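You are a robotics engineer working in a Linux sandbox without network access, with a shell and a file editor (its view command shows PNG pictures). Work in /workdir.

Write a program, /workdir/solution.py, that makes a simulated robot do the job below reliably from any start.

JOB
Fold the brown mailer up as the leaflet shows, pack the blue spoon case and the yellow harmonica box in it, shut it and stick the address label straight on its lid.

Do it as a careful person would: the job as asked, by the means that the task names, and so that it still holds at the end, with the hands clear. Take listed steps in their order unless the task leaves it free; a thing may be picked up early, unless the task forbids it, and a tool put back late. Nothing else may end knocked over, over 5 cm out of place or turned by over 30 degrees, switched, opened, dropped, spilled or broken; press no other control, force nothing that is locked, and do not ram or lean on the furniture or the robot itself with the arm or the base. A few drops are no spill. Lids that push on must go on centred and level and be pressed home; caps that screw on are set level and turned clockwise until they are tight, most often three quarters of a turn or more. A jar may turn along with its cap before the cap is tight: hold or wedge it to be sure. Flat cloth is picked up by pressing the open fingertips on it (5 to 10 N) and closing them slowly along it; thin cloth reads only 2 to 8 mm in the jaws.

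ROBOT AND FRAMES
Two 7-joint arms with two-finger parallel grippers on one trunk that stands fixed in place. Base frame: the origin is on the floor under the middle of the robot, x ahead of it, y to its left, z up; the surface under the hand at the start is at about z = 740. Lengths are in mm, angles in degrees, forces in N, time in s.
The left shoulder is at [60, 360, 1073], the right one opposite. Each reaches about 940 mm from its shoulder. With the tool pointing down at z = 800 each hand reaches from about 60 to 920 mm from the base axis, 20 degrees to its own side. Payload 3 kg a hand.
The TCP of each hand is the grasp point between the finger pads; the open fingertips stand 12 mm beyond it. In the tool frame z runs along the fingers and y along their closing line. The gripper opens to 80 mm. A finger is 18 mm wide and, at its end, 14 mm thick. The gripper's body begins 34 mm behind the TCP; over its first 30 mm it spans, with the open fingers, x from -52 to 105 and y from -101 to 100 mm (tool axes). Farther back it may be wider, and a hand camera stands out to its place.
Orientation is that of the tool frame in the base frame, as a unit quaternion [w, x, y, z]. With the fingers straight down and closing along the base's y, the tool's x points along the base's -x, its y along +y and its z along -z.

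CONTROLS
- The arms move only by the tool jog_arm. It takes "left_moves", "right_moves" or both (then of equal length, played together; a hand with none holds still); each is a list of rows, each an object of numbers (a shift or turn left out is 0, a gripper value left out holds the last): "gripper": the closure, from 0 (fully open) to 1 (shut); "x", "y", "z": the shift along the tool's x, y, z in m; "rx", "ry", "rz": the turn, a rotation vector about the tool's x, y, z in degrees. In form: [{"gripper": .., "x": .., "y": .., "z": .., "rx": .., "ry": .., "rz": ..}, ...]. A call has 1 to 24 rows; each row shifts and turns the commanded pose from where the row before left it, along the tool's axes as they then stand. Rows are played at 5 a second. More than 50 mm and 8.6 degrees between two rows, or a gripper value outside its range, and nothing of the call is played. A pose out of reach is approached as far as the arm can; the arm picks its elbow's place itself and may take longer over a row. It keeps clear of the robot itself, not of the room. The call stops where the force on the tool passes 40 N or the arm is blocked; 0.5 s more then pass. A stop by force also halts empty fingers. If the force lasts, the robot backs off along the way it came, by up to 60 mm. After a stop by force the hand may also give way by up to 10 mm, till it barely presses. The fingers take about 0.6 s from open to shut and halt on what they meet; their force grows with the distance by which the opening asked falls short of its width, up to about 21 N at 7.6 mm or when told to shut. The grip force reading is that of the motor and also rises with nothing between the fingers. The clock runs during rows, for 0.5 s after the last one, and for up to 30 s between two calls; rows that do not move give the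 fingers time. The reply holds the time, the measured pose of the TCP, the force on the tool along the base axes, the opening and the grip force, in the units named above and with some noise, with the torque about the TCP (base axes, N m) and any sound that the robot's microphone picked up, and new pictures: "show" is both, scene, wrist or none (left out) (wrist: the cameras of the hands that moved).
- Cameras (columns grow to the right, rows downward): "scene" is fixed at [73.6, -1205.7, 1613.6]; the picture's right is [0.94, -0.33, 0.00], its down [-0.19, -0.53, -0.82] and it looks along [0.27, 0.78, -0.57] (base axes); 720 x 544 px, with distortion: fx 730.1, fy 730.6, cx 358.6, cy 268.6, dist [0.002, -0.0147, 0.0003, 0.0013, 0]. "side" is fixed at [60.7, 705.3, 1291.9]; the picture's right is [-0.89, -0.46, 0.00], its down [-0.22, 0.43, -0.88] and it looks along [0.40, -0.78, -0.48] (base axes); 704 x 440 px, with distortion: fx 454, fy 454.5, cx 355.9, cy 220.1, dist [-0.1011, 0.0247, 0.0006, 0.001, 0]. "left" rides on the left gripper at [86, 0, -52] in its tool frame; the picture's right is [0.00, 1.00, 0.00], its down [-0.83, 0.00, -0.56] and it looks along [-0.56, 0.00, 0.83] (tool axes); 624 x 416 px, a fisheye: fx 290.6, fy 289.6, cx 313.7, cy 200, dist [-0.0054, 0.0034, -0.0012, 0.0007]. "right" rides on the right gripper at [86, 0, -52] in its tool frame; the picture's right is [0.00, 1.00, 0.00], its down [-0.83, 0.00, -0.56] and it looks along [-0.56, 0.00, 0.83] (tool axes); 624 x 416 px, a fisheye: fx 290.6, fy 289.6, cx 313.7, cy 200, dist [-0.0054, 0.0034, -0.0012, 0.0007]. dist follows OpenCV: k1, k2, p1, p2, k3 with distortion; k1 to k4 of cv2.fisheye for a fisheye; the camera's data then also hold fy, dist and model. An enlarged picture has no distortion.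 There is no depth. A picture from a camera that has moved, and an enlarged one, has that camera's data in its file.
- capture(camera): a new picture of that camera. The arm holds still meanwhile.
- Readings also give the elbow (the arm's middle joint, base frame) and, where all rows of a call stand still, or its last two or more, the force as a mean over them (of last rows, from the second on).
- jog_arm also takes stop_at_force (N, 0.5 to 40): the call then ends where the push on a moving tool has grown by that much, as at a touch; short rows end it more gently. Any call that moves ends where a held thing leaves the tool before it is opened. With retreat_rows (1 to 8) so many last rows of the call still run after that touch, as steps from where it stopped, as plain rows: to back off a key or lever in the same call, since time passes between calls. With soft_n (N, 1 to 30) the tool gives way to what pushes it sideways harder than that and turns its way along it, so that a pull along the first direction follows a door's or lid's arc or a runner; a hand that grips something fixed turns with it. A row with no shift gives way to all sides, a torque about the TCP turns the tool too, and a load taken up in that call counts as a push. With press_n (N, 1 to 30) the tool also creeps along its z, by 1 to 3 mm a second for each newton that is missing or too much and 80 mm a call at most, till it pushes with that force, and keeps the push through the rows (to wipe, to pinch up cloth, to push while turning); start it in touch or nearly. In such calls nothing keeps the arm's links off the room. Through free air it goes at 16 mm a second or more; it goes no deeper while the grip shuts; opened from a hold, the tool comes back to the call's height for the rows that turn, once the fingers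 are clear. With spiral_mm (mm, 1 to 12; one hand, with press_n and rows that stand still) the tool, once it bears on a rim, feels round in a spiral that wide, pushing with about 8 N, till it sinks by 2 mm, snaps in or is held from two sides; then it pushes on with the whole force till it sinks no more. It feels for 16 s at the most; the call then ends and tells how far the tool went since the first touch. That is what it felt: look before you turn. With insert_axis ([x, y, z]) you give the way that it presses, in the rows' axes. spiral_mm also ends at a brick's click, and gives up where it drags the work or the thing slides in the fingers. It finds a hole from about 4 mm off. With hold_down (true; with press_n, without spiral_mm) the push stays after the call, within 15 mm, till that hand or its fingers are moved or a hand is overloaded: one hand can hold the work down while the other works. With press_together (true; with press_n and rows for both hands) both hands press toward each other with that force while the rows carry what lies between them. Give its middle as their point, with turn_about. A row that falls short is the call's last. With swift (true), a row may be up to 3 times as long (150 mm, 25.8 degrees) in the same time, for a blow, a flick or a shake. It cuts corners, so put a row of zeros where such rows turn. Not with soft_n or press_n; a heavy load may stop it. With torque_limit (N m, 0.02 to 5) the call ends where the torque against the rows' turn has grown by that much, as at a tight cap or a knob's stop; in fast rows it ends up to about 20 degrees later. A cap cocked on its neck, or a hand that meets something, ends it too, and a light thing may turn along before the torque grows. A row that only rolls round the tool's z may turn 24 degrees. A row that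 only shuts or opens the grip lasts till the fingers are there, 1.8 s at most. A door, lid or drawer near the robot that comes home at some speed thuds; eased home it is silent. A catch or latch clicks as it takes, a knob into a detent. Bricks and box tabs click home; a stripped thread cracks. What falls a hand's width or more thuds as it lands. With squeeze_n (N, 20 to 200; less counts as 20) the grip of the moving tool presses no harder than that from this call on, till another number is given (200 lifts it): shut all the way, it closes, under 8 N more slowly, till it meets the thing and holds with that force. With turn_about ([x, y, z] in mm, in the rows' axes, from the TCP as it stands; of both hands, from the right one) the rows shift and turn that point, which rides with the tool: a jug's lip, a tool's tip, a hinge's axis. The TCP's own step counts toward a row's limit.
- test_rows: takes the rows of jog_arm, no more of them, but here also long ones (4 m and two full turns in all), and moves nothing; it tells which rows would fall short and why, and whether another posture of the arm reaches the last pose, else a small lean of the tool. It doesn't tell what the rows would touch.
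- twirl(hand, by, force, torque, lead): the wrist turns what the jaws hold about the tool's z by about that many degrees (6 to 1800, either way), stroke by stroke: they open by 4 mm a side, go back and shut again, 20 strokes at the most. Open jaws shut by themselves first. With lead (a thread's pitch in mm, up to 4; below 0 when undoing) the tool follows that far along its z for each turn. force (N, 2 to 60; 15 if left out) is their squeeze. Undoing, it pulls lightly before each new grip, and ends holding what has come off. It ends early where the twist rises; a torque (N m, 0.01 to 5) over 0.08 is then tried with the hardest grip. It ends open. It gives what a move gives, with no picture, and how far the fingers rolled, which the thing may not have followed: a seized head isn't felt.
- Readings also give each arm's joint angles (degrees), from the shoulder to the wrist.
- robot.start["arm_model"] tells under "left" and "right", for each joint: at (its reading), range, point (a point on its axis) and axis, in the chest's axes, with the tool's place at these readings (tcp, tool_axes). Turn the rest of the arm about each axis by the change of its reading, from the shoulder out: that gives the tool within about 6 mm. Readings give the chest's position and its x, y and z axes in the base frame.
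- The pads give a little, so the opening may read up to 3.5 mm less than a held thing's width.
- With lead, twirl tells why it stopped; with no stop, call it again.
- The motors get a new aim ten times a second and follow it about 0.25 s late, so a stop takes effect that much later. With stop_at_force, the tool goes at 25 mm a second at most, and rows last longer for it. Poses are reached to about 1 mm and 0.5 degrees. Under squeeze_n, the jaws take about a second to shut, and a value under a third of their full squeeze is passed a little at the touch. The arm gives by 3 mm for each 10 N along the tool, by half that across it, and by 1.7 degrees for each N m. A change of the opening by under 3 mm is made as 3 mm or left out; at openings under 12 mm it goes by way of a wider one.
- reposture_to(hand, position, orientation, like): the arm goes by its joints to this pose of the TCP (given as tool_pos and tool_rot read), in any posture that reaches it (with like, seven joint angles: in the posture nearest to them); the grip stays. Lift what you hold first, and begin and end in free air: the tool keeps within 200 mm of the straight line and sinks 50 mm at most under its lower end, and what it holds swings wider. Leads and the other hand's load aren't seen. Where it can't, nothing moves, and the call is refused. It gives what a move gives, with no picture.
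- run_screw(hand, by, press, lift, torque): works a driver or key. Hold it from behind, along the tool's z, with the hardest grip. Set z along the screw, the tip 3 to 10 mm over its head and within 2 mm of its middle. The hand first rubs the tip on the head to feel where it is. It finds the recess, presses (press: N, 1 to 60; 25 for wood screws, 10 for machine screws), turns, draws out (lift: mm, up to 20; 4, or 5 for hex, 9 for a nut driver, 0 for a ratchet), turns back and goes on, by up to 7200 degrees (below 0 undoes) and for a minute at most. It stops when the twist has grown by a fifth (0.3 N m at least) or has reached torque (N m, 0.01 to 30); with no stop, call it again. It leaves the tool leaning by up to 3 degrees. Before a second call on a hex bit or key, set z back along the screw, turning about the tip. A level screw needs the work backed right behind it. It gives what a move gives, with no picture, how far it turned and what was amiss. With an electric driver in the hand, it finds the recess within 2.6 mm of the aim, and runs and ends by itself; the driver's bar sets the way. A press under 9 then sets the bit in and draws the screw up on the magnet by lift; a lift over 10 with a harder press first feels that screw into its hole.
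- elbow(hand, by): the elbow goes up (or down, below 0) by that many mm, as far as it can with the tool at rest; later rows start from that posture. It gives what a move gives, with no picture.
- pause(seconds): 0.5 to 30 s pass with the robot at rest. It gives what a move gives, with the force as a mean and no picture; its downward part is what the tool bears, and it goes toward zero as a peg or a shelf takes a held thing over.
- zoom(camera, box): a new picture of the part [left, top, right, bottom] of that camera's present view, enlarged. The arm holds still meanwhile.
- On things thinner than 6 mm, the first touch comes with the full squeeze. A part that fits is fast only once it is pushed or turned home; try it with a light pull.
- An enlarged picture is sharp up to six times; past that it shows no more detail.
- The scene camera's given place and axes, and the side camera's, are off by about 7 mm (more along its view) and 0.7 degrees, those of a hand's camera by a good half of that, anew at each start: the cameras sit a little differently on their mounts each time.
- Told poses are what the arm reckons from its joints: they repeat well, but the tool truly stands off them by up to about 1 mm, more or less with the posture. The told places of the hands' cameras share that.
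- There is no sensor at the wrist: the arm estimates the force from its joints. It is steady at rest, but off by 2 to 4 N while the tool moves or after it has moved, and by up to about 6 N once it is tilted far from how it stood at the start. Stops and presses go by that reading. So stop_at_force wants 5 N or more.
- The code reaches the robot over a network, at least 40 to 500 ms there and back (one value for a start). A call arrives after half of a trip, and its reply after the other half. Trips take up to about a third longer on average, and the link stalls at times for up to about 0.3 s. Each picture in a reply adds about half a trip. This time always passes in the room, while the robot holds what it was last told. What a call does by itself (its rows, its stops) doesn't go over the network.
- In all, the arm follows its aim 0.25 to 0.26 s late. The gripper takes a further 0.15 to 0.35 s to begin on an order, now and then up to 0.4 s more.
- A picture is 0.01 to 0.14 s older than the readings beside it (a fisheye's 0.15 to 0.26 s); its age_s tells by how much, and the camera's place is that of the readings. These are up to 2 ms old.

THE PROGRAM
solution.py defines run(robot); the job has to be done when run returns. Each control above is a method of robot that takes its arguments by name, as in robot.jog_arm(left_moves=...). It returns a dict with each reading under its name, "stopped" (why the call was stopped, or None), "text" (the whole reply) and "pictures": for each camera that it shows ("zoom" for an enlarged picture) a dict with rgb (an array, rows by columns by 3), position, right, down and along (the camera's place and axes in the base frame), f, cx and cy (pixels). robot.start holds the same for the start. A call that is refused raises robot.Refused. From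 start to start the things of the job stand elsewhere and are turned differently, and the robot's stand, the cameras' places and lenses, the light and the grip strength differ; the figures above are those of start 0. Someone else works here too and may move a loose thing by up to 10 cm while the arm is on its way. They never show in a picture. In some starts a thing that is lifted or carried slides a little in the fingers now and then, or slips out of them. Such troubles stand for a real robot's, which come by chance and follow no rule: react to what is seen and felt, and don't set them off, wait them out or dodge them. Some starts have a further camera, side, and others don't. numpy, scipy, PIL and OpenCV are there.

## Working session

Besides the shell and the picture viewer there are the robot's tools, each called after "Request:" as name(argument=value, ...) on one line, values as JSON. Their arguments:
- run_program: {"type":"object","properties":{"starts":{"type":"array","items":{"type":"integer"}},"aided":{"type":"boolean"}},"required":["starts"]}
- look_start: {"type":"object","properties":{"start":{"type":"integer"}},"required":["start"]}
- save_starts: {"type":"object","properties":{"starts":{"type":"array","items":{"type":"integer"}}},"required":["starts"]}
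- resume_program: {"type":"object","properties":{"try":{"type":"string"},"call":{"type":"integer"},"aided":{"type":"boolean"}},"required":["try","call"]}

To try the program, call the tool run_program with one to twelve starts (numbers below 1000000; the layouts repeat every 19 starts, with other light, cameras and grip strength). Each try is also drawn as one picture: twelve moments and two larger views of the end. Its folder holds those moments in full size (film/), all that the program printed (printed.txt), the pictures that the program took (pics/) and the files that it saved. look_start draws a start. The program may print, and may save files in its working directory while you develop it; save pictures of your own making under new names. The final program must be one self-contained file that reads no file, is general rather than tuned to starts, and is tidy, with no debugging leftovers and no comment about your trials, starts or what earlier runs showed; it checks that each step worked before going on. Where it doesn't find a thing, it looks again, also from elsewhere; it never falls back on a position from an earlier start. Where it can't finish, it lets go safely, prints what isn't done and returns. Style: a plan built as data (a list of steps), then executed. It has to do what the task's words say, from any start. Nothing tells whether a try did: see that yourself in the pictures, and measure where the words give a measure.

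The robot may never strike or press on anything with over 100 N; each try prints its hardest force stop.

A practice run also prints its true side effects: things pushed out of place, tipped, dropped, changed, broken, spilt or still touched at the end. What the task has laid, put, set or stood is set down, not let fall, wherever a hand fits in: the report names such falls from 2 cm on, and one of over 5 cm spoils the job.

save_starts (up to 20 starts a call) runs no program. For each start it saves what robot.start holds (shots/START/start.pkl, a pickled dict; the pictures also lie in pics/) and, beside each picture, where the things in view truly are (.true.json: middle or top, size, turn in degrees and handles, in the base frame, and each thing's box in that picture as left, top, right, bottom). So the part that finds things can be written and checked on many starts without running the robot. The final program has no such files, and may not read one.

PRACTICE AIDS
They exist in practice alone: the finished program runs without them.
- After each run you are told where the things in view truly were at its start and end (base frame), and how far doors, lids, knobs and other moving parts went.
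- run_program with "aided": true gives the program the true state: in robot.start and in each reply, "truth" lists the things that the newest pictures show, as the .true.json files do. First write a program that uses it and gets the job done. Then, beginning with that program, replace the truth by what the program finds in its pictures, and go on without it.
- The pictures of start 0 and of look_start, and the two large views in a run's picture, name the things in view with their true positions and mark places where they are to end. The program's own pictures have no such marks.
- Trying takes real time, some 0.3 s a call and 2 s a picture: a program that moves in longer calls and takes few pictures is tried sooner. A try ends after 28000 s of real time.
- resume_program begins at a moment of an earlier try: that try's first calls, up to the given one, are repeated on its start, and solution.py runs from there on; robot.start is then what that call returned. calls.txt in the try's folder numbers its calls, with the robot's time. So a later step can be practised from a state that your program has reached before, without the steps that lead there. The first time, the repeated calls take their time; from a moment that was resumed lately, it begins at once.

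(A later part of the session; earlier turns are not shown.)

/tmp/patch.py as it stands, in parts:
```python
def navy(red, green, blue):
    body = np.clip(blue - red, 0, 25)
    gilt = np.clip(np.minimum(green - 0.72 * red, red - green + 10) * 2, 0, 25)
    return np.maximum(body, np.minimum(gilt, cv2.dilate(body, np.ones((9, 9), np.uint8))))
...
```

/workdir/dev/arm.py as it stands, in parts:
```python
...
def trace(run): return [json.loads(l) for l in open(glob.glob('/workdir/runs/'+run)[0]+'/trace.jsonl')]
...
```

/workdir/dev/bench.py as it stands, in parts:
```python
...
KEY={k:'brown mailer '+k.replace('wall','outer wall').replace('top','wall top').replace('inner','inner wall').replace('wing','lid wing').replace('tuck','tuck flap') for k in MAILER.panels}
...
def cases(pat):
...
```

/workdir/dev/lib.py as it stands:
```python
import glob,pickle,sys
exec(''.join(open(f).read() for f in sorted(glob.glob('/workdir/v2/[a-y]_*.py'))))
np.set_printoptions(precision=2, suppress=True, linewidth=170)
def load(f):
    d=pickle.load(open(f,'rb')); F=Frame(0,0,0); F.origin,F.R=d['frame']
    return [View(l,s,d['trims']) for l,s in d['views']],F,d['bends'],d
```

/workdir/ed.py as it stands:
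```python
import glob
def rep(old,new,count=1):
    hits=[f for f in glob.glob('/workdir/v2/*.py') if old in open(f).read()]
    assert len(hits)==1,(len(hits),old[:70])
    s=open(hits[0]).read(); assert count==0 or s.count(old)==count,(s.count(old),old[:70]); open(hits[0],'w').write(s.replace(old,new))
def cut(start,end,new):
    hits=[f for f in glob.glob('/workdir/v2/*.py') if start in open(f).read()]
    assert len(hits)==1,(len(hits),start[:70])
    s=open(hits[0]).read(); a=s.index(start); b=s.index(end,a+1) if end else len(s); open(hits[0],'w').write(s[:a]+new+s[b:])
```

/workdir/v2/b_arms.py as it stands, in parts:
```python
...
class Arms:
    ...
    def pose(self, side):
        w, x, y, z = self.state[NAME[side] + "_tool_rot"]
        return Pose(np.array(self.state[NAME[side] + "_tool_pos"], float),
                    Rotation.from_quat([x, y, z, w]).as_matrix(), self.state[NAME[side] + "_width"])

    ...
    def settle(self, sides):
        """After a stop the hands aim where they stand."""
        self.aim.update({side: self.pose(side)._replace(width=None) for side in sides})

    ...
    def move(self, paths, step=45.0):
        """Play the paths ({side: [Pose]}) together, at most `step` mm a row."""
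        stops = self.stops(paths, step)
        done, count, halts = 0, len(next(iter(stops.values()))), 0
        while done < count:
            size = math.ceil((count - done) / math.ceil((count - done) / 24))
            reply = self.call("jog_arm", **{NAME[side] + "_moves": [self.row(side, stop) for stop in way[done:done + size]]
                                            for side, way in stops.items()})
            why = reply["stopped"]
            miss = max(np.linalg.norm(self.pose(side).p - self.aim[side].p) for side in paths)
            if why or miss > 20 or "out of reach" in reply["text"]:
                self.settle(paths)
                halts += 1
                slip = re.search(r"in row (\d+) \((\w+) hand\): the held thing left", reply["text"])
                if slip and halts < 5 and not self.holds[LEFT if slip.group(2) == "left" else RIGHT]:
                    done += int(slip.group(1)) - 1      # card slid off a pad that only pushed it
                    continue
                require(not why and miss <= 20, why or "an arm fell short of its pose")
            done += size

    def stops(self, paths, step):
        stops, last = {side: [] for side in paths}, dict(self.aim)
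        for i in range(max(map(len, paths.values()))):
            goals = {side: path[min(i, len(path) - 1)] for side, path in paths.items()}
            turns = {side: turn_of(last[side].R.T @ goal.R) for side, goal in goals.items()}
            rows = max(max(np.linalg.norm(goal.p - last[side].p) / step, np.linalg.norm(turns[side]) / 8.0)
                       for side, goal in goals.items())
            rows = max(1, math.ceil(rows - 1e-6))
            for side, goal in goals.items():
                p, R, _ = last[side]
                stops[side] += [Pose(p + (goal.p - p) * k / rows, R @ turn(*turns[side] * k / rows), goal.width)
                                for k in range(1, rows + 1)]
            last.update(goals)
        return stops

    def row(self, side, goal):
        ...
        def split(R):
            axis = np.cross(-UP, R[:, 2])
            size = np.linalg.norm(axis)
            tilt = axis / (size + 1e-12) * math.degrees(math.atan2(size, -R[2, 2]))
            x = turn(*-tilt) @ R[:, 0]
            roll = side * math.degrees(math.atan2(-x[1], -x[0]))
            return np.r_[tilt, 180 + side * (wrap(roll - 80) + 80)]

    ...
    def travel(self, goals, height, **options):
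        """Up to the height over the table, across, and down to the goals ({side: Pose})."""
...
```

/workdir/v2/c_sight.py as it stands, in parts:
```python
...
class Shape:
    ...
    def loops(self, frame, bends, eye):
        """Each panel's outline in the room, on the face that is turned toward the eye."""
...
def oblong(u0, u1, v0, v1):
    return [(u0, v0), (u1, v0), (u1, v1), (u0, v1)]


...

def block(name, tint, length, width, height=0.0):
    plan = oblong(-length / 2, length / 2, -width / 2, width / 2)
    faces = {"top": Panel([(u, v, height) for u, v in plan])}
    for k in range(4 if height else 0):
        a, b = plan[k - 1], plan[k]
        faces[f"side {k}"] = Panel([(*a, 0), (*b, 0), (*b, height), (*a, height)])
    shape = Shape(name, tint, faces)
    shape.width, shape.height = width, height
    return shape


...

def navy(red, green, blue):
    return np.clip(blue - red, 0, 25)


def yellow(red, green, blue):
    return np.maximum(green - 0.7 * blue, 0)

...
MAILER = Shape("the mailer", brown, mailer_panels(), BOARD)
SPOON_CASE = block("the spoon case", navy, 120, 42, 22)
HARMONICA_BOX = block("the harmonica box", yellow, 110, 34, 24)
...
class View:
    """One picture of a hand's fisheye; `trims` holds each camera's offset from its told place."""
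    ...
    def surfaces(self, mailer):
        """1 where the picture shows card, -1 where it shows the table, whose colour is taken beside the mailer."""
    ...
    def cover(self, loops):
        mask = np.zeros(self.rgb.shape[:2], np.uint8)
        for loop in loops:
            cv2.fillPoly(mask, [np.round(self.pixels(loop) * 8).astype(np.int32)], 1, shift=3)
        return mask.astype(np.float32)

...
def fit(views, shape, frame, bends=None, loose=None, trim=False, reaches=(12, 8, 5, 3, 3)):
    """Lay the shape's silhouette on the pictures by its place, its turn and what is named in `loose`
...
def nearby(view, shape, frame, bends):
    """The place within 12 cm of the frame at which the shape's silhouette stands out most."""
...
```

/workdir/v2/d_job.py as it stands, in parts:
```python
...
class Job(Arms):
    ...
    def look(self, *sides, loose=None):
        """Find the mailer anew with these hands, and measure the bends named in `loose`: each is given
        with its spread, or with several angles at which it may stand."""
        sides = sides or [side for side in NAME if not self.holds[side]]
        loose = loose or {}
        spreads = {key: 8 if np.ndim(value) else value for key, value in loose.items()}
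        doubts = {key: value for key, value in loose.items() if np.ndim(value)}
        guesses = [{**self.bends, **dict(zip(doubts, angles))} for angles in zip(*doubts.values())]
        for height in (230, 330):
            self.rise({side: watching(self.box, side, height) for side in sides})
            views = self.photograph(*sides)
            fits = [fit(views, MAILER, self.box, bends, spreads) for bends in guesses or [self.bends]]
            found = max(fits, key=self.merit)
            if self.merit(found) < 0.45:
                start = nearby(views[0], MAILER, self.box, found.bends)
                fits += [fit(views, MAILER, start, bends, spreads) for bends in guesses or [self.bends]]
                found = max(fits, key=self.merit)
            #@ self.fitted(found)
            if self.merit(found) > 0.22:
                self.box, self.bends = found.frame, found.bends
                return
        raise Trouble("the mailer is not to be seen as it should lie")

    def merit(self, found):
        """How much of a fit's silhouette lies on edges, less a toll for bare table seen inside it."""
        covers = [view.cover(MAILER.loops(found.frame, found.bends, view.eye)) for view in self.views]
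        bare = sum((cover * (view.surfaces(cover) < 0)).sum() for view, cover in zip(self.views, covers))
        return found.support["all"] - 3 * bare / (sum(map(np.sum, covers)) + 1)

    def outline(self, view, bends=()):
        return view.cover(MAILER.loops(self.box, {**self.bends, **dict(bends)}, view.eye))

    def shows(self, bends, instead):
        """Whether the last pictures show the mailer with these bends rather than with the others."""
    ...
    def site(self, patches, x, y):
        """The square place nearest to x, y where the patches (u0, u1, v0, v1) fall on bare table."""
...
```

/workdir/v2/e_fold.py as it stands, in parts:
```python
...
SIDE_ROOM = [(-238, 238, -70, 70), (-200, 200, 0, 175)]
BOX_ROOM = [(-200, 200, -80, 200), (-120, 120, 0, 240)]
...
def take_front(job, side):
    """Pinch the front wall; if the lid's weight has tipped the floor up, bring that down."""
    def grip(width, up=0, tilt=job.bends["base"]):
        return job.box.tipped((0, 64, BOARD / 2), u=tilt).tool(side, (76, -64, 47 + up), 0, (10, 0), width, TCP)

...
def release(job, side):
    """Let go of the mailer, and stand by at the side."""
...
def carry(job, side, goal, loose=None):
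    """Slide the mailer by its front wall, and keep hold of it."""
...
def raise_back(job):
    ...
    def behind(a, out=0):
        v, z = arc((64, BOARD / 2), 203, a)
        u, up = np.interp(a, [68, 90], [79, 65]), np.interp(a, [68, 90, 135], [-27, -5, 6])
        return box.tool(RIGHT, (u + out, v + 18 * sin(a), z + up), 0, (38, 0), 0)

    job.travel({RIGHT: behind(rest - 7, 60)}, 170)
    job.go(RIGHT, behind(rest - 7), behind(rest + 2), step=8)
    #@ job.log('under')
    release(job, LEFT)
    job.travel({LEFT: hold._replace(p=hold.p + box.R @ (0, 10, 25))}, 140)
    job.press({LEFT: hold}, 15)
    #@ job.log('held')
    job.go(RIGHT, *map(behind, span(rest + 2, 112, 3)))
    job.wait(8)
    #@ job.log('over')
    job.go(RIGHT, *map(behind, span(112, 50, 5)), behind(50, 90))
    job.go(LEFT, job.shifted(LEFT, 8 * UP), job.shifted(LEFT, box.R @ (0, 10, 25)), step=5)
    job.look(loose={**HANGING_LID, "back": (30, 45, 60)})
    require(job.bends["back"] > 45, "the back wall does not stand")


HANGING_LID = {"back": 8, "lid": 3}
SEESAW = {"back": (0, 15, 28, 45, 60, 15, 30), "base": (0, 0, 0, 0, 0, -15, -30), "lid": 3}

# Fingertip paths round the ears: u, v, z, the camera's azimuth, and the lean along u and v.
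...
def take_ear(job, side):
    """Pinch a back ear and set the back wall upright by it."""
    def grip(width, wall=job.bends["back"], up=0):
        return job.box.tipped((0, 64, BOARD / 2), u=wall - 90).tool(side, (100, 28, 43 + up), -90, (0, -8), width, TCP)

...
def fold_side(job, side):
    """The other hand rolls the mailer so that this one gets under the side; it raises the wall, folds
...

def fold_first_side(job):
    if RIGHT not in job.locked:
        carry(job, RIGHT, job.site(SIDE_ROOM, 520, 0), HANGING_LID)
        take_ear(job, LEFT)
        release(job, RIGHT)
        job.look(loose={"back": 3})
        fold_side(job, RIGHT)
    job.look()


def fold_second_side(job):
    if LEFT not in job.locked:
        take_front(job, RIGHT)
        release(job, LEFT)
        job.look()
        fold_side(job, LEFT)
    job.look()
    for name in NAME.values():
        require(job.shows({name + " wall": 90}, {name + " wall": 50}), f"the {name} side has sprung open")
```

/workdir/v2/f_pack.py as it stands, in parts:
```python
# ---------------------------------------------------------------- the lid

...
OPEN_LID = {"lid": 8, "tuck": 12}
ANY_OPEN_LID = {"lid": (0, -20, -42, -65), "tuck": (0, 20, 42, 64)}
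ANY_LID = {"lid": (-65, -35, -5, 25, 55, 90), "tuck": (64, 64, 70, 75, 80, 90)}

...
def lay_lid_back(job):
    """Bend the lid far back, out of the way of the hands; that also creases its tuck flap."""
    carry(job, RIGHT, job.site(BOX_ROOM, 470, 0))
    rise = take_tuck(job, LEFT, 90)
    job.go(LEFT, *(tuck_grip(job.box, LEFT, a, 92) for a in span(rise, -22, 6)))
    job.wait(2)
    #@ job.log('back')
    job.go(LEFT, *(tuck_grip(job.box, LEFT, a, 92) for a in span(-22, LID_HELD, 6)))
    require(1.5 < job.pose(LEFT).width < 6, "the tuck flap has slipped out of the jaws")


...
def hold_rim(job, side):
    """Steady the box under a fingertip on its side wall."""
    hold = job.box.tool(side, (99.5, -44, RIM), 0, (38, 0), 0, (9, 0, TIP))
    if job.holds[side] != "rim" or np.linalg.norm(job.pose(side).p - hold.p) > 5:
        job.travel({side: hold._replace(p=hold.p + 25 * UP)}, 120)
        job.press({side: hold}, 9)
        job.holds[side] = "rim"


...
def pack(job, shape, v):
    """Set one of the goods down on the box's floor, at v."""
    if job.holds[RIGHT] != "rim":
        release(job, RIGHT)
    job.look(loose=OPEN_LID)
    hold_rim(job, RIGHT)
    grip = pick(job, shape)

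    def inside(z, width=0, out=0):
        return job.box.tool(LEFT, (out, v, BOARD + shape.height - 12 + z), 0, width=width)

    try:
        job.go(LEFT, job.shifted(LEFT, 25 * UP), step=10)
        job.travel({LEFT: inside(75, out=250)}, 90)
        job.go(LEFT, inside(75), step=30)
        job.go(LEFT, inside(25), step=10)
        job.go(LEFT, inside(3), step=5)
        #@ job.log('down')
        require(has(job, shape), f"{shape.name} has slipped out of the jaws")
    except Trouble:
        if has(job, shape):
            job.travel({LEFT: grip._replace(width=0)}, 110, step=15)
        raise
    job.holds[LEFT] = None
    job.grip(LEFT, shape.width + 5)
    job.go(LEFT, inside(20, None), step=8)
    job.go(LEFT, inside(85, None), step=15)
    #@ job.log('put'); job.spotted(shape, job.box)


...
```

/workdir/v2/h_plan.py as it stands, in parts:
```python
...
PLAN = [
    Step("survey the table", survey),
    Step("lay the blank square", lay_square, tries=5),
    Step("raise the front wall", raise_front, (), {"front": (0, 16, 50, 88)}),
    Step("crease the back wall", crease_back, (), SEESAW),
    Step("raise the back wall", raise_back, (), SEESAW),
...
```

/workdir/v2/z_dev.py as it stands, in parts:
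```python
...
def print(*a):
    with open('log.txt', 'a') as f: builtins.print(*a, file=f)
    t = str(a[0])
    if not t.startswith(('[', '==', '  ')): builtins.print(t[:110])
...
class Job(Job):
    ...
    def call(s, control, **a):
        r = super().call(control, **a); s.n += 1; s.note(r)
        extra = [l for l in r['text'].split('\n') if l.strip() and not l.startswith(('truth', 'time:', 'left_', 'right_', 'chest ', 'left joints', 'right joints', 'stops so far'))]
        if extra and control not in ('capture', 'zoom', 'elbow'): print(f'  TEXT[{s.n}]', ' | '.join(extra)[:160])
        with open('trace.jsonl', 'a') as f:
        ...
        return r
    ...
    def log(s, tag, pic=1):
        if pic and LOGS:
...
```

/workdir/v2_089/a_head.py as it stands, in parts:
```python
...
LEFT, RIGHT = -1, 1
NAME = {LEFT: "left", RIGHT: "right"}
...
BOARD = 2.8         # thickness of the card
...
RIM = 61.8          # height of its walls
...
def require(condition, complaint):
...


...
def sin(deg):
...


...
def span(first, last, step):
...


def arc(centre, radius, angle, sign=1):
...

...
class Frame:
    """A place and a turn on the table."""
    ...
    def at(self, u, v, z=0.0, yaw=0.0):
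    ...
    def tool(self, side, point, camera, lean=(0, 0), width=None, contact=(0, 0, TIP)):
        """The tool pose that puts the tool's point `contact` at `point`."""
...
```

```bash
cd /workdir; d=$(ls -d runs/* | tail -1); echo $d; cut -c1-170 $d/log.txt
```

```text
runs/092_start52
[105] start   L(-78 -8 18)F(-3 -1 14)w70 q-38,-57,-5 R(85 149 177)F(3 1 -1)w0 q29,50,38 box(-1 0 2|-0|0) 
[106] a76     L(-78 -8 18)F(-4 -1 13)w69 q-38,-57,-6 R(82 131 189)F(4 2 -1)w0 q30,52,39 box(-3 3 3|2|1) back=71 lid=8 fron=86
      [ 77.6  35.4 -38.3 138.7 -56.6  -5.9 106.9] [-0.3, -0.01, 0.15]
[107] a78     L(-78 -8 18)F(-4 -0 15)w69 q-39,-57,-6 R(80 123 192)F(4 2 -2)w0 q30,53,39 box(-3 3 4|2|1) 
      [ 78.   35.6 -38.7 138.8 -56.6  -6.3 107.1] [-0.36, -0.03, 0.2]
[108] a80     L(-78 -8 18)F(-4 -0 16)w69 q-39,-57,-6 R(80 117 195)F(4 2 -0)w0 q30,54,39 box(-3 3 4|2|2) back=75
      [ 78.1  35.7 -38.9 138.8 -56.6  -6.5 107.2] [-0.4, -0.1, 0.21]
[109] a82     L(-78 -7 19)F(-4 0 16)w69 q-39,-57,-7 R(78 110 199)F(4 1 -4)w0 q31,55,39 box(-3 3 5|2|2) 
      [ 78.1  35.7 -38.9 138.8 -56.6  -6.6 107.2] [-0.47, -0.08, 0.17]
[110] a84     L(-78 -7 19)F(-5 -0 17)w69 q-39,-57,-7 R(78 103 202)F(6 2 -2)w0 q31,56,40 box(-3 3 5|2|2) back=80
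      [ 78.1  35.6 -39.  138.9 -56.6  -6.6 107.2] [-0.5, -0.1, 0.19]
[111] a86     L(-78 -7 19)F(-5 0 17)w69 q-39,-57,-7 R(77 96 204)F(8 2 -2)w0 q31,56,40 box(-3 3 6|3|2) 
      [ 78.1  35.6 -39.  138.9 -56.6  -6.7 107.2] [-0.51, -0.11, 0.2]
[112] a88     L(-78 -7 19)F(-5 0 18)w69 q-39,-57,-7 R(76 90 206)F(7 1 -3)w0 q32,57,40 box(-3 4 6|3|2) back=84 ltop=1
      [ 78.1  35.6 -39.1 138.9 -56.6  -6.7 107.2] [-0.53, -0.14, 0.23]
[113] a90     L(-78 -7 20)F(-5 1 19)w69 q-39,-57,-7 R(75 82 209)F(8 3 -3)w0 q32,58,40 box(-3 4 7|3|3) 
      [ 78.1  35.5 -39.1 138.9 -56.7  -6.8 107.2] [-0.54, -0.12, 0.2]
[114] a92     L(-78 -7 20)F(-6 0 20)w69 q-39,-57,-7 R(75 76 209)F(10 4 -4)w0 q32,59,40 box(-3 4 7|3|3) back=89
      [ 78.2  35.5 -39.2 139.  -56.7  -6.8 107.2] [-0.6, -0.12, 0.2]
[115] a94     L(-78 -8 18)F(-3 1 16)w70 q-38,-57,-6 R(73 68 211)F(5 2 2)w0 q32,60,41 box(-3 2 2|2|0) 
      [ 77.6  35.4 -38.1 138.7 -56.6  -5.5 106.7] [-0.02, 0.07, 0.03]
[116] a96     L(-78 -8 18)F(1 1 14)w70 q-38,-56,-5 R(73 60 211)F(2 2 3)w0 q32,61,41 box(-3 2 2|2|0) back=92
      [ 77.3  35.2 -37.7 138.6 -56.5  -5.  106.5] [0.37, 0.14, 0.06]
[117] a98     L(-78 -8 18)F(-1 1 16)w70 q-38,-56,-5 R(72 54 210)F(1 2 3)w0 q32,62,41 box(-3 2 1|2|0) 
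      [ 77.3  35.2 -37.7 138.6 -56.5  -5.  106.5] [0.13, 0.14, 0.02]
[118] a100    L(-78 -8 18)F(-1 1 16)w70 q-38,-56,-5 R(72 47 209)F(1 1 2)w0 q32,63,41 box(-3 2 1|2|0) back=95
      [ 77.3  35.2 -37.7 138.6 -56.5  -5.  106.5] [0.14, 0.12, 0.04]
[119] a102    L(-78 -8 18)F(-1 1 16)w70 q-38,-56,-5 R(72 39 208)F(-1 1 0)w0 q33,64,41 box(-3 2 1|2|0) 
      [ 77.3  35.2 -37.7 138.6 -56.5  -5.  106.5] [0.14, 0.13, 0.06]
[120] a104    L(-78 -8 18)F(-1 1 16)w70 q-38,-56,-5 R(72 33 207)F(0 2 -0)w0 q33,65,41 box(-3 2 1|2|0) back=100
      [ 77.3  35.2 -37.7 138.6 -56.5  -5.  106.5] [0.13, 0.12, 0.04]
[121] a106    L(-78 -8 18)F(-1 1 15)w70 q-38,-56,-5 R(73 25 206)F(0 1 1)w0 q33,66,41 box(-3 2 1|2|0) 
      [ 77.3  35.2 -37.7 138.6 -56.5  -5.  106.5] [0.16, 0.15, 0.02]
[122] a108    L(-78 -8 18)F(-1 1 16)w70 q-38,-56,-5 R(72 19 204)F(-1 1 3)w0 q33,67,41 box(-3 2 1|2|0) back=104
      [ 77.3  35.2 -37.7 138.6 -56.5  -5.  106.5] [0.16, 0.12, 0.03]
[123] a110    L(-78 -8 18)F(-1 1 15)w70 q-38,-56,-5 R(72 12 202)F(1 2 1)w0 q33,68,41 box(-3 2 1|2|0) 
      [ 77.3  35.2 -37.7 138.6 -56.5  -5.  106.5] [0.15, 0.14, 0.05]
[124] a112    L(-78 -8 18)F(-0 1 15)w70 q-38,-56,-5 R(72 5 200)F(0 2 2)w0 q33,69,41 box(-3 2 1|2|0) back=108
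      [ 77.3  35.2 -37.7 138.6 -56.5  -5.  106.5] [0.14, 0.17, 0.01]
[125] end     L(-78 -8 18)F(-0 1 15)w70 q-38,-56,-5 R(72 5 200)F(0 2 2)w0 q33,69,41 box(-3 2 1|2|0) 
```

```bash
cd /workdir && cat dev/bench.py | head -30; python3 - <<'E'
exec(open('/workdir/ed.py').read())
rep('''def navy(red, green, blue):
    return np.clip(blue - red, 0, 25)
''','''def navy(red, green, blue):
    """Blue, and the gilt border next to it."""
    body = np.clip(blue - red, 0, 25)
    gilt = 2 * np.minimum(green - 0.72 * red, red - green + 10)
    return np.clip(gilt, body, cv2.dilate(body, np.ones((9, 9), np.uint8)))
''')
rep('''def block(name, tint, length, width, height=0.0):
    plan = oblong(-length / 2, length / 2, -width / 2, width / 2)''','''def block(name, tint, length, width, height=0.0, rounding=0.0):
    u, v = length / 2 - rounding, width / 2 - rounding
    plan = oblong(-u, u, -v, v)''')
rep('navy, 120, 42, 22)','navy, 120, 42, 22, rounding=1)')
cut('    def merit(self, found):','    def outline(','''    def merit(self, found, rivals=()):
        """How much of a fit's silhouette lies on edges, less a toll for bare table seen inside it
        and for card seen where only its rivals reach."""
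        toll = area = 0
        for view in self.views:
            covers = [view.cover(MAILER.loops(one.frame, one.bends, view.eye)) for one in (found, *rivals)]
            own, union = covers[0], np.max(covers, 0)
            seen = view.surfaces(union)
            toll += 3 * own[seen < 0].sum() + 1.5 * (union - own)[seen > 0].sum()
            area += own.sum()
        return found.support["all"] - toll / (area + 1)

''')
rep('''            found = max(fits, key=self.merit)
            if self.merit(found) < 0.45:
                start = nearby(views[0], MAILER, self.box, found.bends)
                fits += [fit(views, MAILER, start, bends, spreads) for bends in guesses or [self.bends]]
                found = max(fits, key=self.merit)
''','''            if max(map(self.merit, fits)) < 0.45:
                start = nearby(views[0], MAILER, self.box, max(fits, key=self.merit).bends)
                fits += [fit(views, MAILER, start, bends, spreads) for bends in guesses or [self.bends]]
            found = max(fits, key=lambda one: self.merit(one, fits))
''')
rep('''        v, z = arc((64, BOARD / 2), 203, a)
        u, up = np.interp(a, [68, 90], [79, 65]), np.interp(a, [68, 90, 135], [-27, -5, 6])
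        return box.tool(RIGHT, (u + out, v + 18 * sin(a), z + up), 0, (38, 0), 0)''','''        """The flap's edge rides on the slanted finger, which draws back a little so as not to wedge."""
        v, z = arc((64, BOARD / 2), 203, a)
        drawn = np.interp(a, [50, 80], [0, 1])
        return box.tool(RIGHT, (79 + 3 * drawn + out, v + 18 * sin(a), z - 27 + 8 * drawn), 0, (38, 0), 0)''')
rep('span(rest + 2, 112, 3)','span(rest + 2, 110, 3)'); rep('span(112, 50, 5)','span(110, 50, 5)')
rep('(99.5, -44, RIM)','(101.5, -44, RIM)')
rep('job.travel({LEFT: grip._replace(width=0)}, 110, step=15)','job.travel({LEFT: grip._replace(width=0)}, 190, step=15)')
E
cat > dev/hyp.py <<'E'
"""choice among hypotheses on saved looks: old and new merit against the truth"""
import sys; __name__='x'; sys.argv=sys.argv[:1]
exec(open('/workdir/dev/bench.py').read())
import multiprocessing as mp
class J(Job):
    def __init__(s): pass
def one(c):
    f,d,T,b,stage=c; j=J(); j.views=[View(l,s,d['trims']) for l,s in d['views']]
    loose=PLAN[min(stage,16)].loose; spreads={k:8 if np.ndim(v) else v for k,v in loose.items()}; doubts={k:v for k,v in loose.items() if np.ndim(v)}
    fits=[fit(j.views,MAILER,T.at(3,-3,0,1),{**d['bends'],**dict(zip(doubts,a))},spreads) for a in zip(*doubts.values())]
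    key={3:'back',4:'back',7:'right wall',8:'left wall'}.get(stage,'lid')
    old=max(fits,key=j.merit); new=max(fits,key=lambda o:j.merit(o,fits))
    err=lambda r:abs(r.bends[key]-b.get(key,0))
    return stage,f[14:],b.get(key,0),old.bends[key],new.bends[key],j.merit(new,fits)-max([j.merit(o,fits) for o in fits if abs(o.bends[key]-new.bends[key])>15] or [0])
C=[c for c in cases('/workdir/runs/09[01]*/fit*.pkl') if c[4] in(3,4,7,8,9,15,16)]
import __main__; __main__.one=one; one.__module__='__main__'; one.__qualname__='one'
def idx(i): return one(C[i])
__main__.idx=idx; idx.__module__='__main__'
R=mp.Pool(8).map(idx,range(len(C)))
for st in sorted({r[0] for r in R}):
    S=[r for r in R if r[0]==st]; print(st,len(S),'old wrong',sum(abs(r[2]-r[3])>12 for r in S),'new wrong',sum(abs(r[2]-r[4])>12 for r in S),'margin',np.percentile([r[5] for r in S],[0,10,50]))
    for r in [r for r in S if abs(r[2]-r[4])>12][:5]: print('    ',r[1],np.array(r[2:]))
E
time python3 dev/hyp.py
```

```text
"""bench.py variant...: refit saved looks from the true place plus an offset"""
import sys; A=sys.argv[1:]; __name__='x'
exec(open('/workdir/dev/lib.py').read())
np.set_printoptions(precision=1,suppress=True,linewidth=170)
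KEY={k:'brown mailer '+k.replace('wall','outer wall').replace('top','wall top').replace('inner','inner wall').replace('wing','lid wing').replace('tuck','tuck flap') for k in MAILER.panels}
KEY.update(front='brown mailer front wall',back='brown mailer back wall')
def cases(pat):
    for f in sorted(glob.glob(pat)):
        d=pickle.load(open(f,'rb')); n=int(f[-7:-4]); t=d['truth'].get('brown mailer')
        if d.get('shape')!='the mailer' or not t or t['n']<n-1 or t['tilt']>1: continue
        b=dict(d['bends'])
        if any(abs(d['truth'][KEY[k]]['now']-b.get(k,0))>14 for k in MAILER.panels if KEY[k] in d['truth'] and d['truth'][KEY[k]]['n']>=n-1): continue
        for k in ('back','lid'):
            if KEY[k] in d['truth']: b[k]=round(d['truth'][KEY[k]]['now'])
        stage='flat' if b['front']<30 else 'front' if b['back']<40 else 'back' if b['right wall']<45 and b['back']<80 else 'side' if b['lid']>-20 and b['lid']<30 else 'open' if b['lid']<0 else 'shut'
        yield f,d,Frame(*t['centre'][:2],t['yaw']),b,stage
def variant(name):
    def tinted(self,shape):
        if name=='old': image=np.clip(self.rgb@np.float32(shape.tint[:3]),0,shape.tint[3])
        else:
            c,cap=map(float,name.split(',')); image=np.clip(self.rgb@np.float32(shape.tint[:3])/(self.rgb[...,1]+c)*(150+c),0,cap)
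        return cv2.morphologyEx(image,cv2.MORPH_CLOSE,np.ones((7,7),np.uint8))
    if name!='now': View.tinted=tinted
if A:
  C=list(cases('/workdir/runs/0[78]*/fit*.pkl')); C=[c for i,c in enumerate(C) if c[4] in('side','open','shut') or i%4==0]
  for name in A:
    variant(name); rng=np.random.default_rng(0); R={}
    for f,d,T,b,stage in C:
        views=[View(l,s,d['trims']) for l,s in d['views']]
        r=fit(views,MAILER,T.at(*rng.normal(0,3,2),0,rng.normal()),b,{'back':8,'lid':3} if stage in('front','back') else {'lid':8,'tuck':12} if stage=='open' else {'lid':3} if stage=='side' else {})
real	0m1.456s
user	0m0.886s
sys	0m0.399s
```

```bash
cd /workdir && python3 - <<'E'
s=open('dev/hyp.py').read()
s=s.replace("C=[c for c in cases('/workdir/runs/09[01]*/fit*.pkl') if c[4] in(3,4,7,8,9,15,16)]","""def step(f):
    n=int(f[-7:-4]); k=[int(a) for a,c in re.findall(r'== (\\d+) .*call (\\d+)',open(f[:f.rindex('/')]+'/log.txt').read()) if int(c)<n]; return k[-1]
C=[(*c[:4],step(c[0])) for c in cases('/workdir/runs/091*/fit*.pkl')]; C=[c for c in C if c[4] in(3,4,7,8,9,15,16,17)]
d=pickle.load(open('/workdir/runs/091_start61/fit380.pkl','rb')); t=d['truth']['brown mailer']; C.append(('/workdir/runs/091_start61/fit380.pkl',d,Frame(*t['centre'][:2],t['yaw']),dict(lid=8),16))""")
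s=s.replace("R=mp.Pool(8).map(idx,range(len(C)))","R=mp.Pool(8).map(idx,range(len(C))); print(R[-1])")
open('dev/hyp.py','w').write(s)
E
time OMP_NUM_THREADS=1 python3 dev/hyp.py
```

```text
(16, '091_start61/fit380.pkl', 8, np.float64(86.08672688893172), np.float64(0.23846677804365157), np.float64(0.036168263571559556))
3 24 old wrong 0 new wrong 0 margin [0.1 0.2 0.3]
4 13 old wrong 0 new wrong 0 margin [0.5 0.7 0.7]
7 42 old wrong 23 new wrong 15 margin [0.  0.  0.3]
     091_start50/fit155.pkl [ 0.  96.7 96.7  0. ]
     091_start50/fit165.pkl [ 0.  95.2 95.2  0.4]
     091_start50/fit200.pkl [52.3 94.8 94.8  1. ]
     091_start52/fit210.pkl [ 0.  49.4 49.4  0. ]
     091_start52/fit247.pkl [51.7 -1.9 -1.9  0. ]
8 30 old wrong 0 new wrong 1 margin [0.  0.2 0.4]
     091_start50/fit280.pkl [90.  93.  74.2  0.1]
9 14 old wrong 0 new wrong 0 margin [0.6 0.7 1.1]
15 22 old wrong 3 new wrong 0 margin [0.4 0.5 0.7]
16 13 old wrong 1 new wrong 0 margin [0.  0.2 0.5]
17 32 old wrong 0 new wrong 0 margin [0.  0.2 0.5]
real	3m35.220s
user	5m34.331s
sys	0m1.864s
```

```bash
cd /workdir && python3 - <<'E'
exec(open('/workdir/ed.py').read())
rep('ANY_LID = {"lid": (-65, -35, -5, 25, 55, 90), "tuck": (64, 64, 70, 75, 80, 90)}','ANY_LID = {"lid": (-65, -40, -18, 8, 30, 55, 90), "tuck": (64, 60, 58, 68, 75, 80, 90)}')
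rep('toll += 3 * own[seen < 0].sum() + 1.5 * (union - own)[seen > 0].sum()','toll += 3 * own[seen < 0].sum() + 2 * (union - own)[seen > 0].sum()')
E
cat > /tmp/t.py <<'E'
import sys; __name__='x'; sys.argv=sys.argv[:1]
exec(open('/workdir/dev/bench.py').read()); np.set_printoptions(precision=2)
class J(Job):
    def __init__(s): pass
for f in ['091_start61/fit380','091_start61/fit395','091_start53/fit463','091_start53/fit484']+[x[14:-4] for x in sorted(glob.glob('/workdir/runs/091_start5[04]/fit4[2-6]*.pkl'))]:
    d=pickle.load(open(f'/workdir/runs/{f}.pkl','rb')); t=d['truth']['brown mailer']; T=Frame(*t['centre'][:2],t['yaw']); tl=d['truth']['brown mailer lid']['now']
    if d['shape']!='the mailer' or not -10<tl<60: continue
    j=J(); j.views=[View(l,s,d['trims']) for l,s in d['views']]
    fits=[fit(j.views,MAILER,T.at(3,-3,0,1),{**d['bends'],'lid':a,'tuck':b},dict(lid=8,tuck=8)) for a,b in zip(*ANY_LID.values())]
    print(f,tl,*['%.0f/%.0f:%.2f'%(o.bends['lid'],o.bends['tuck'],j.merit(o,fits)) for o in fits])
# wings
E=[]
for f,d,T,b,stage in list(cases('/workdir/runs/091*/fit*.pkl'))+[('53',*(lambda d:(d,Frame(*d['truth']['brown mailer']['centre'][:2],d['truth']['brown mailer']['yaw']),d['bends'],'open'))(pickle.load(open('/workdir/runs/091_start53/fit419.pkl','rb'))))]:
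    if stage!='open' or len(d['views'])<2 or min(b['left wing'],b['right wing'])<50 or b['lid']>-50: continue
    views=[View(l,s,d['trims']) for l,s in d['views']]
    r=fit(views,MAILER,T.at(2,-2),{**b,'left wing':92,'right wing':92},{**OPEN_LID,'left wing':10,'right wing':10})
    E.append([(round(d['truth'][KEY[k]]['now']),round(r.bends[k])) for k in('left wing','right wing')])
print(E)
E
python3 /tmp/t.py
```

```text
091_start61/fit380 8.2 -67/62:-1.19 -46/60:-1.04 -19/63:-0.75 9/66:0.46 21/73:-0.23 58/80:-0.69 86/93:-0.29
091_start61/fit395 8.0 -70/67:-1.17 -36/64:-0.86 -1/54:-0.11 7/67:0.41 27/65:-0.59 81/81:-0.31 86/96:-0.35
091_start53/fit463 8.2 -62/55:-1.22 -39/61:-1.15 -12/56:-0.62 9/74:0.55 35/74:-0.17 50/86:-0.32 87/93:-0.38
091_start53/fit484 8.2 -66/63:-1.25 -36/53:-0.97 -13/44:-0.39 8/77:0.51 30/83:-0.19 38/77:-0.30 89/92:-0.49
[[(90, 92), (90, 87)], [(90, 94), (90, 87)], [(90, 93), (90, 88)], [(92, 93), (91, 90)], [(92, 93), (91, 90)], [(92, 94), (91, 91)], [(91, 93), (94, 89)], [(91, 93), (94, 90)], [(95, 97), (97, 95)], [(95, 96), (97, 94)], [(95, 97), (97, 96)], [(95, 98), (97, 95)], [(95, 98), (97, 96)], [(94, 95), (94, 92)], [(94, 94), (94, 92)], [(94, 95), (94, 92)], [(92, 92), (91, 91)], [(92, 92), (91, 92)], [(92, 95), (91, 93)], [(92, 93), (90, 91)], [(92, 93), (90, 91)], [(92, 97), (90, 94)], [(91, 92), (92, 93)], [(91, 92), (92, 93)], [(91, 92), (92, 93)], [(92, 93), (89, 91)], [(92, 93), (89, 91)], [(92, 96), (89, 93)], [(92, 95), (90, 90)], [(92, 94), (90, 89)], [(92, 95), (90, 91)], [(92, 95), (90, 91)], [(92, 96), (90, 92)], [(93, 96), (92, 92)], [(93, 95), (92, 91)], [(93, 96), (92, 92)], [(91, 94), (91, 89)], [(91, 94), (91, 89)], [(91, 94), (91, 89)], [(91, 94), (91, 89)], [(91, 95), (90, 90)], [(91, 95), (90, 90)], [(91, 95), (90, 89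)], [(73, 87), (94, 90)]]
```

```bash
cd /workdir && python3 - <<'E'
s=open('/tmp/t.py').read()
a=s.index("for f in ['091_start61"); b=s.index('# wings')
s=s[:a]+s[b:]
s=s.replace("""    r=fit(views,MAILER,T.at(2,-2),{**b,'left wing':92,'right wing':92},{**OPEN_LID,'left wing':10,'right wing':10})
    E.append([(round(d['truth'][KEY[k]]['now']),round(r.bends[k])) for k in('left wing','right wing')])""","""    j=J(); j.views=views; fits=[fit(views,MAILER,T.at(2,-2),{**b,'left wing':x,'right wing':y},{**OPEN_LID,'left wing':8,'right wing':8}) for x,y in((92,92),(70,92),(92,70))]
    r=max(fits,key=lambda o:j.merit(o,fits))
    E.append('%.0f:%.0f,%.0f:%.0f'%(d['truth'][KEY['left wing']]['now'],r.bends['left wing'],d['truth'][KEY['right wing']]['now'],r.bends['right wing']))""").replace('print(E)','print(*E)')
open('/tmp/t.py','w').write(s)
E
time python3 /tmp/t.py
```

```text
90:91,90:88 90:93,90:86 90:93,90:87 92:92,91:89 92:93,91:90 92:94,91:90 91:93,94:88 91:93,94:90 95:96,97:95 95:96,97:94 95:97,97:96 95:98,97:94 95:98,97:96 94:94,94:91 94:93,94:92 94:95,94:91 92:92,91:91 92:92,91:91 92:95,91:92 92:93,90:91 92:93,90:91 92:96,90:94 91:92,92:93 91:92,92:93 91:92,92:93 92:93,89:90 92:92,89:91 92:96,89:93 92:94,90:90 92:94,90:89 92:94,90:90 92:95,90:90 92:95,90:92 93:96,92:92 93:95,92:91 93:96,92:91 91:93,91:89 91:92,91:89 91:94,91:89 91:94,91:89 91:95,90:90 91:95,90:89 91:95,90:89 73:87,94:90
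real	1m8.553s
user	1m0.665s
sys	0m0.693s
```

```bash
cd /workdir && python3 - <<'E'
exec(open('/workdir/ed.py').read())
cut('''        stops = self.stops(paths, step)
        done, count''','''    def stops(self''','''        stops, halts = self.stops(paths, step), 0
        while count := max(map(len, stops.values())):
            size = math.ceil(count / math.ceil(count / 24))
            reply = self.call("jog_arm", **{NAME[side] + "_moves": [self.row(side, stop) for stop in way[:size]]
                                            for side, way in stops.items()})
            why = reply["stopped"]
            miss = max(np.linalg.norm(self.pose(side).p - self.aim[side].p) for side in paths)
            if why or miss > 20 or "out of reach" in reply["text"]:
                self.settle(paths)
                halts += 1
                slip = re.search(r"in row (\\d+) \\((\\w+) hand\\): the held thing left", reply["text"])
                if slip and halts < 5 and not self.holds[LEFT if slip.group(2) == "left" else RIGHT]:
                    stops = self.stops({side: way[min(int(slip.group(1)), size) - 1:] for side, way in stops.items()}, step)
                    continue        # card slid off a pad that only pushed it
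                require(not why and miss <= 20, why or "an arm fell short of its pose")
            stops = {side: way[size:] for side, way in stops.items()}

''')
cut('def fold_first_side(job):','# ---------------------------------------------------------------- the lid' if False else None,'''def fold_first_side(job):
    if RIGHT not in job.locked:
        carry(job, RIGHT, job.site(SIDE_ROOM, 520, 0), HANGING_LID)
        take_ear(job, LEFT)
        release(job, RIGHT)
        job.look(loose={"back": 3})
        fold_side(job, RIGHT)
    check_side(job, RIGHT)


def fold_second_side(job):
    if LEFT not in job.locked:
        take_front(job, RIGHT)
        release(job, LEFT)
        job.look(loose=UPRIGHT_LID)
        fold_side(job, LEFT)
    check_side(job, LEFT)


def check_side(job, side):
    job.look(loose=UPRIGHT_LID)
    wall = NAME[side] + " wall"
    require(job.shows({wall: 90}, {wall: 50}), f"the {wall} has sprung open")


''')
rep('''HANGING_LID = {"back": 8, "lid": 3}
''','''HANGING_LID = {"back": 8, "lid": 3}
UPRIGHT_LID = {"lid": 3}
''')
rep('carry(job, RIGHT, job.site(BOX_ROOM, 470, 0))','carry(job, RIGHT, job.site(BOX_ROOM, 470, 0), UPRIGHT_LID)')
E
grep -H "SHOVED" runs/09[01]*/log.txt | cut -c6-150; grep -H " look " runs/09[01]*/log.txt | awk -F'moved\\(' '{split($2,a,/[ |)]/); if (a[1]*a[1]+a[2]*a[2]>400) print $0}' | cut -c6-140; grep -h "TEXT" runs/09[01]*/log.txt | sed -E 's/TEXT\[[0-9]+\]//; s/[0-9]+/N/g' | cut -c1-90 | sort | uniq -c | sort -rn | head
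```

```text
090_start53/log.txt:== 7 fold the right side (call 158, 294 s)  SHOVED sold tray [-1.  5. -1.]
090_start57/log.txt:== 7 fold the right side (call 159, 344 s)  SHOVED sold tray [  -2.   43. -344.]
090_start68/log.txt:== 7 fold the right side (call 219, 439 s)  SHOVED sold tray [2. 4. 1.]
091_start66/log.txt:== 5 turn in the right ears (call 145, 259 s)  SHOVED sold tray [2. 5. 0.]
090_start55/log.txt:[144] look    sup 0.71/0.68 moved(-28 9|7.1) back~50 lid~1 | box(0 1 1|-0|0) back=51 rfear=78 fron=87
090_start55/log.txt:[221] look    sup 0.69/0.69 moved(-48 18|-8.3) back~59 rwall~52 rtop~14 rinne~24 | box(0 -0 1|-0|0) rinne=2 rtop=40
090_start65/log.txt:[247] look    sup 0.31/0.13 moved(30 3|-1.5) lwall~3 ltop~2 linne~2 | box(-0 4 1|1|0) rbear=82 back=61 rwall=52 rto
090_start65/log.txt:[251] look    sup 0.35/0.14 moved(30 3|-1.4) lwall~2 ltop~3 linne~3 | box(-0 4 1|1|0) 
090_start65/log.txt:[257] look    sup 0.32/0.14 moved(30 3|-1.4) lwall~3 ltop~2 linne~2 | box(-0 4 1|1|0) 
090_start65/log.txt:[261] look    sup 0.32/0.11 moved(32 4|-0.7) lwall~1 ltop~3 linne~3 | box(-2 3 1|1|0) 
091_start50/log.txt:[180] look    sup 0.46/0.46 moved(-47 17|-6.5) back~54 rwall~52 rtop~36 rinne~3 | box(0 -1 1|0|0) rinne=4 rtop=40 r
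091_start52/log.txt:[128] look    sup 0.62/0.62 moved(-60 -119|-25.9) base~-26 back~26 lid~1 | box(-1 10 37|-1|34) back=33 lid=0
091_start53/log.txt:[463] look    sup 0.63/0.63 moved(2 -21|-6.5) lid~10 tuck~77 | box(1 1 2|-0|0) lid=8 tuck=79
091_start53/log.txt:[484] look    sup 0.69/0.69 moved(2 -22|-9.7) lid~8 tuck~77 | box(1 1 1|0|0) lid=8 tuck=80
091_start54/log.txt:[259] look    sup 0.59/0.43 moved(-4 -54|9.4) lid~-65 tuck~60 | box(1 0 1|0|0) rwing=94 lid=-64 tuck=63
091_start66/log.txt:[113] look    sup 0.72/0.72 moved(-7 -96|-23.0) base~-35 back~34 | box(1 13 39|1|35) lid=0 back=35 ltop=-0
     40    heard: click, click
     15    the left wrist leant on something, up to N N
     12    stopped in row N (right hand): the held thing left the tool; the commanded pose is now 
     10    stopped in row N (right hand): the force on the tool passed its limit at N N (the readi
     10    stopped in row N (left hand): the held thing left the tool; the commanded pose is now t
      7    stopped in row N (left hand): the force on the tool passed its limit at N N (the readin
```

```bash
cd /workdir && grep -H -A1 "leant on" runs/09[01]*/log.txt | sed 's/ q[-0-9,]*//g' | grep leant | cut -c6-120; cat > /tmp/t.py <<'E'
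import re,glob,json
for d in sorted(glob.glob('/workdir/runs/091*')):
    L=open(d+'/log.txt').read(); T={json.loads(l)[0]:json.loads(l) for l in open(d+'/trace.jsonl')}
    for n in re.findall(r'TEXT\[(\d+)\].*leant',L): r=T[int(n)]; print(d[-2:],n,r[2],r[3][0],r[3][4],r[4][0])
E
python3 /tmp/t.py | cut -c1-220
```

```text
090_start57/log.txt:  TEXT[101] the left wrist leant on something, up to 6 N
090_start57/log.txt:  TEXT[102] the left wrist leant on something, up to 7 N
090_start57/log.txt:  TEXT[103] the left wrist leant on something, up to 7 N
090_start62/log.txt:  TEXT[99] the left wrist leant on something, up to 4 N
090_start62/log.txt:  TEXT[100] the left wrist leant on something, up to 4 N
090_start62/log.txt:  TEXT[101] the left wrist leant on something, up to 4 N
091_start56/log.txt:  TEXT[97] the left wrist leant on something, up to 11 N
091_start56/log.txt:  TEXT[98] the left wrist leant on something, up to 13 N
091_start56/log.txt:  TEXT[99] the left wrist leant on something, up to 11 N
091_start60/log.txt:  TEXT[97] the left wrist leant on something, up to 8 N
091_start60/log.txt:  TEXT[98] the left wrist leant on something, up to 10 N
091_start60/log.txt:  TEXT[99] the left wrist leant on something, up to 7 N
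091_start64/log.txt:  TEXT[98] the left wrist leant on something, up to 7 N
091_start64/log.txt:  TEXT[99] the left wrist leant on something, up to 8 N
091_start64/log.txt:  TEXT[100] the left wrist leant on something, up to 6 N
56 97 ['run:1476', 'raise_back:935', 'go:183', 'move:197'] [419.8, 37.5, 757.8] [-21.6, 51.2, 58.1, 136.3, -107.7, 49.3, 118.2] [432.0, -111.7, 939.6]
56 98 ['<module>:74', 'run:1476', 'raise_back:936', 'wait:160'] [419.7, 37.2, 757.6] [-21.6, 51.2, 58.1, 136.3, -107.7, 49.3, 118.2] [431.9, -111.9, 939.6]
56 99 ['run:1476', 'raise_back:938', 'go:183', 'move:197'] [419.7, 37.2, 757.6] [-21.5, 51.2, 58.1, 136.3, -107.6, 49.3, 118.2] [634.3, -216.2, 879.2]
60 97 ['run:1476', 'raise_back:935', 'go:183', 'move:197'] [413.5, 34.8, 757.3] [-23.7, 54.6, 60.8, 137.0, -108.9, 53.4, 118.5] [429.5, -112.8, 940.6]
60 98 ['<module>:74', 'run:1476', 'raise_back:936', 'wait:160'] [413.6, 34.7, 757.3] [-23.7, 54.6, 60.8, 137.0, -108.9, 53.4, 118.5] [429.5, -112.9, 940.5]
60 99 ['run:1476', 'raise_back:938', 'go:183', 'move:197'] [413.6, 34.7, 757.3] [-23.6, 54.6, 60.8, 137.0, -108.8, 53.5, 118.5] [632.9, -215.4, 879.1]
64 98 ['run:1476', 'raise_back:935', 'go:183', 'move:197'] [416.9, -31.8, 757.6] [45.6, 32.0, -0.9, 128.0, -75.6, 15.5, 118.1] [429.9, -181.7, 940.9]
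64 99 ['<module>:74', 'run:1476', 'raise_back:936', 'wait:160'] [416.9, -31.9, 757.6] [45.6, 32.0, -0.9, 127.9, -75.6, 15.5, 118.0] [429.9, -181.6, 940.9]
64 100 ['run:1476', 'raise_back:938', 'go:183', 'move:197'] [416.9, -31.9, 757.6] [45.6, 32.0, -0.8, 127.9, -75.5, 15.5, 118.0] [632.8, -284.7, 879.9]
```

```bash
cd /workdir && sed 's/ q[-0-9,]*//g' runs/091_start64/log.txt | awk '/^== 14 /{f=1} /^== 15 /{f=0} f' | cut -c1-200;  sed 's/ q[-0-9,]*//g' runs/090_start51/log.txt | awk '/^== 12 /{f=1} /^== 13 /{f=0} f' | cut -c1-200; grep -H "held thing left" runs/0[5-9]*/log.txt runs/0[5-9]*/printed.txt 2>/dev/null | grep -v TEXT | cut -c6-110 | sort -u | tail -20; cat > /tmp/t.py <<'E'
import re,glob,numpy as np
for d in sorted(glob.glob('/workdir/runs/0[89]*')):
    try: L=open(d+'/log.txt').read()
    except: continue
    for k in ('spoon case','harmonica box','label'):
        P=[np.array(m.split()[:2],float) for m in re.findall(k+r' at \[([^\]]*)\] supports 0\.[6-9]',L)+re.findall(k+r' at \[([^\]]*)\] supports 1',L)]
        if len(P)>1 and np.ptp(P,axis=0).max()>12: print(d[-11:],k,np.round(P).tolist())
E
python3 /tmp/t.py
```

```text
== 14 pack the harmonica box (call 304, 552 s) 
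[308] look    sup 0.72/0.70 moved(0 1|-0.2) tuck~57 | box(-3 0 1|-1|0) 
      the harmonica box at [336.6 209.6 745. ] supports 0.93 0.27
[311] the harmonica box off (1.0 1.3 12.0|0.6) tilt 0
      close support 0.98 [-0.7 -0.2 -0.6]
[314] the harmonica box off (1.7 1.5 12.6|0.5) tilt 0
[317] got     L(-256 -134 28)F(-0 1 -2)w34 R(98 -47 77)F(1 1 8)w0 box(-2 0 1|-1|0) 
  TEXT[318] stopped in row 3 (left hand): the held thing left the tool; the commanded pose is now the measured one
pack the harmonica box: stopped in row 3 (left hand): the held thing left the tool; the commanded pose is now the measured one
   at ['pack:1201', 'go:183', 'move:208']
[318] FAILED  L(-256 -134 52)F(0 0 -2)w0 R(99 -47 77)F(1 1 0)w0 box(-2 0 1|-1|0) 
[326] look    sup 0.69/0.69 moved(-2 -1|-0.3) lid~-65 | box(-1 2 1|-0|0) 
[331] look    sup 0.70/0.69 moved(-0 -0|-0.0) | box(-0 2 1|-0|0) 
      the harmonica box at [337.9 209.8 745. ] supports 0.95 0.28
[338] the harmonica box off (0.5 0.8 12.0|-0.1) tilt 0
      close support 0.97 [-0.9 -0.4 -0.3]
[341] the harmonica box off (1.4 1.2 12.3|-0.2) tilt 0
[344] got     L(-253 -136 29)F(1 1 -2)w34 R(100 -44 77)F(1 -2 11)w0 box(-0 2 1|-0|0) 
[349] down    L(-0 -18 31)F(-1 2 -1)w34 R(100 -44 77)F(0 -2 8)w0 box(-0 2 1|-0|0) 
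[352] put     L(0 -19 111)F(-0 0 -4)w39 R(100 -44 77)F(1 -2 9)w0 box(-0 1 1|1|0) 
[352] the harmonica box off (-0.6 -18.3 15.0|0.8) tilt 0
== 12 pack the spoon case (call 288, 608 s) 
[293] look    sup 0.74/0.74 moved(0 -0|0.0) | box(1 1 1|0|0) 
      the spoon case at [570.5 220.8 745. ] supports 0.74 0.39
[300] the spoon case off (1.6 1.5 11.0|-0.1) tilt 0
      close support 0.90 [-0.8 -0.  -5.9]
[303] the spoon case off (2.4 1.5 16.9|-0.1) tilt 0
[306] got     L(-282 109 28)F(1 -1 -0)w41 R(101 -45 77)F(0 -1 8)w0 box(1 1 1|0|0) 
  TEXT[307] stopped in row 3 (left hand): the held thing left the tool; the commanded pose is now the measured one
pack the spoon case: stopped in row 3 (left hand): the held thing left the tool; the commanded pose is now the measured one
   at ['pack:1181', 'go:183', 'move:208']
[307] FAILED  L(-282 109 52)F(2 1 -2)w0 R(101 -45 77)F(0 0 -0)w0 box(1 1 1|0|0) 
[315] look    sup 0.75/0.75 moved(0 0|0.1) | box(1 1 1|0|0) linne=94
[320] look    sup 0.76/0.76 moved(-0 0|-0.0) | box(1 1 1|0|0) 
      the spoon case at [573.3 227.2 745. ] supports 0.76 0.41
[327] the spoon case off (-5.3 0.7 11.0|-0.3) tilt 0
      close support 0.92 [-7.9 -0.1 -5.6]
[330] the spoon case off (2.6 0.8 16.6|-0.2) tilt 0
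[333] got     L(-289 112 26)F(1 -0 -1)w41 R(100 -43 77)F(-0 -2 8)w0 box(1 2 1|0|0) 
[338] down    L(1 10 29)F(1 1 1)w41 R(100 -43 77)F(-0 -1 9)w0 box(1 2 1|0|0) 
[341] put     L(-0 9 110)F(-1 -1 -2)w48 R(100 -43 77)F(-0 -1 8)w0 box(1 2 1|0|0) lid=-66
[341] the spoon case off (5.5 9.5 14.0|0.4) tilt 0
051_start10/printed.txt:<run_path>.Trouble: stopped in row 5 (right hand): the held thing left the tool; 
090_start51/log.txt:pack the spoon case: stopped in row 3 (left hand): the held thing left the tool; the 
090_start51/printed.txt:pack the spoon case: stopped in row 3 (left hand): the held thing left the tool; 
091_start64/log.txt:pack the harmonica box: stopped in row 3 (left hand): the held thing left the tool; t
091_start64/printed.txt:pack the harmonica box: stopped in row 3 (left hand): the held thing left the too
090_start54 harmonica box [[507.0, 306.0], [590.0, 319.0], [591.0, 319.0]]
090_start57 harmonica box [[376.0, 217.0], [387.0, 261.0], [387.0, 261.0]]
```

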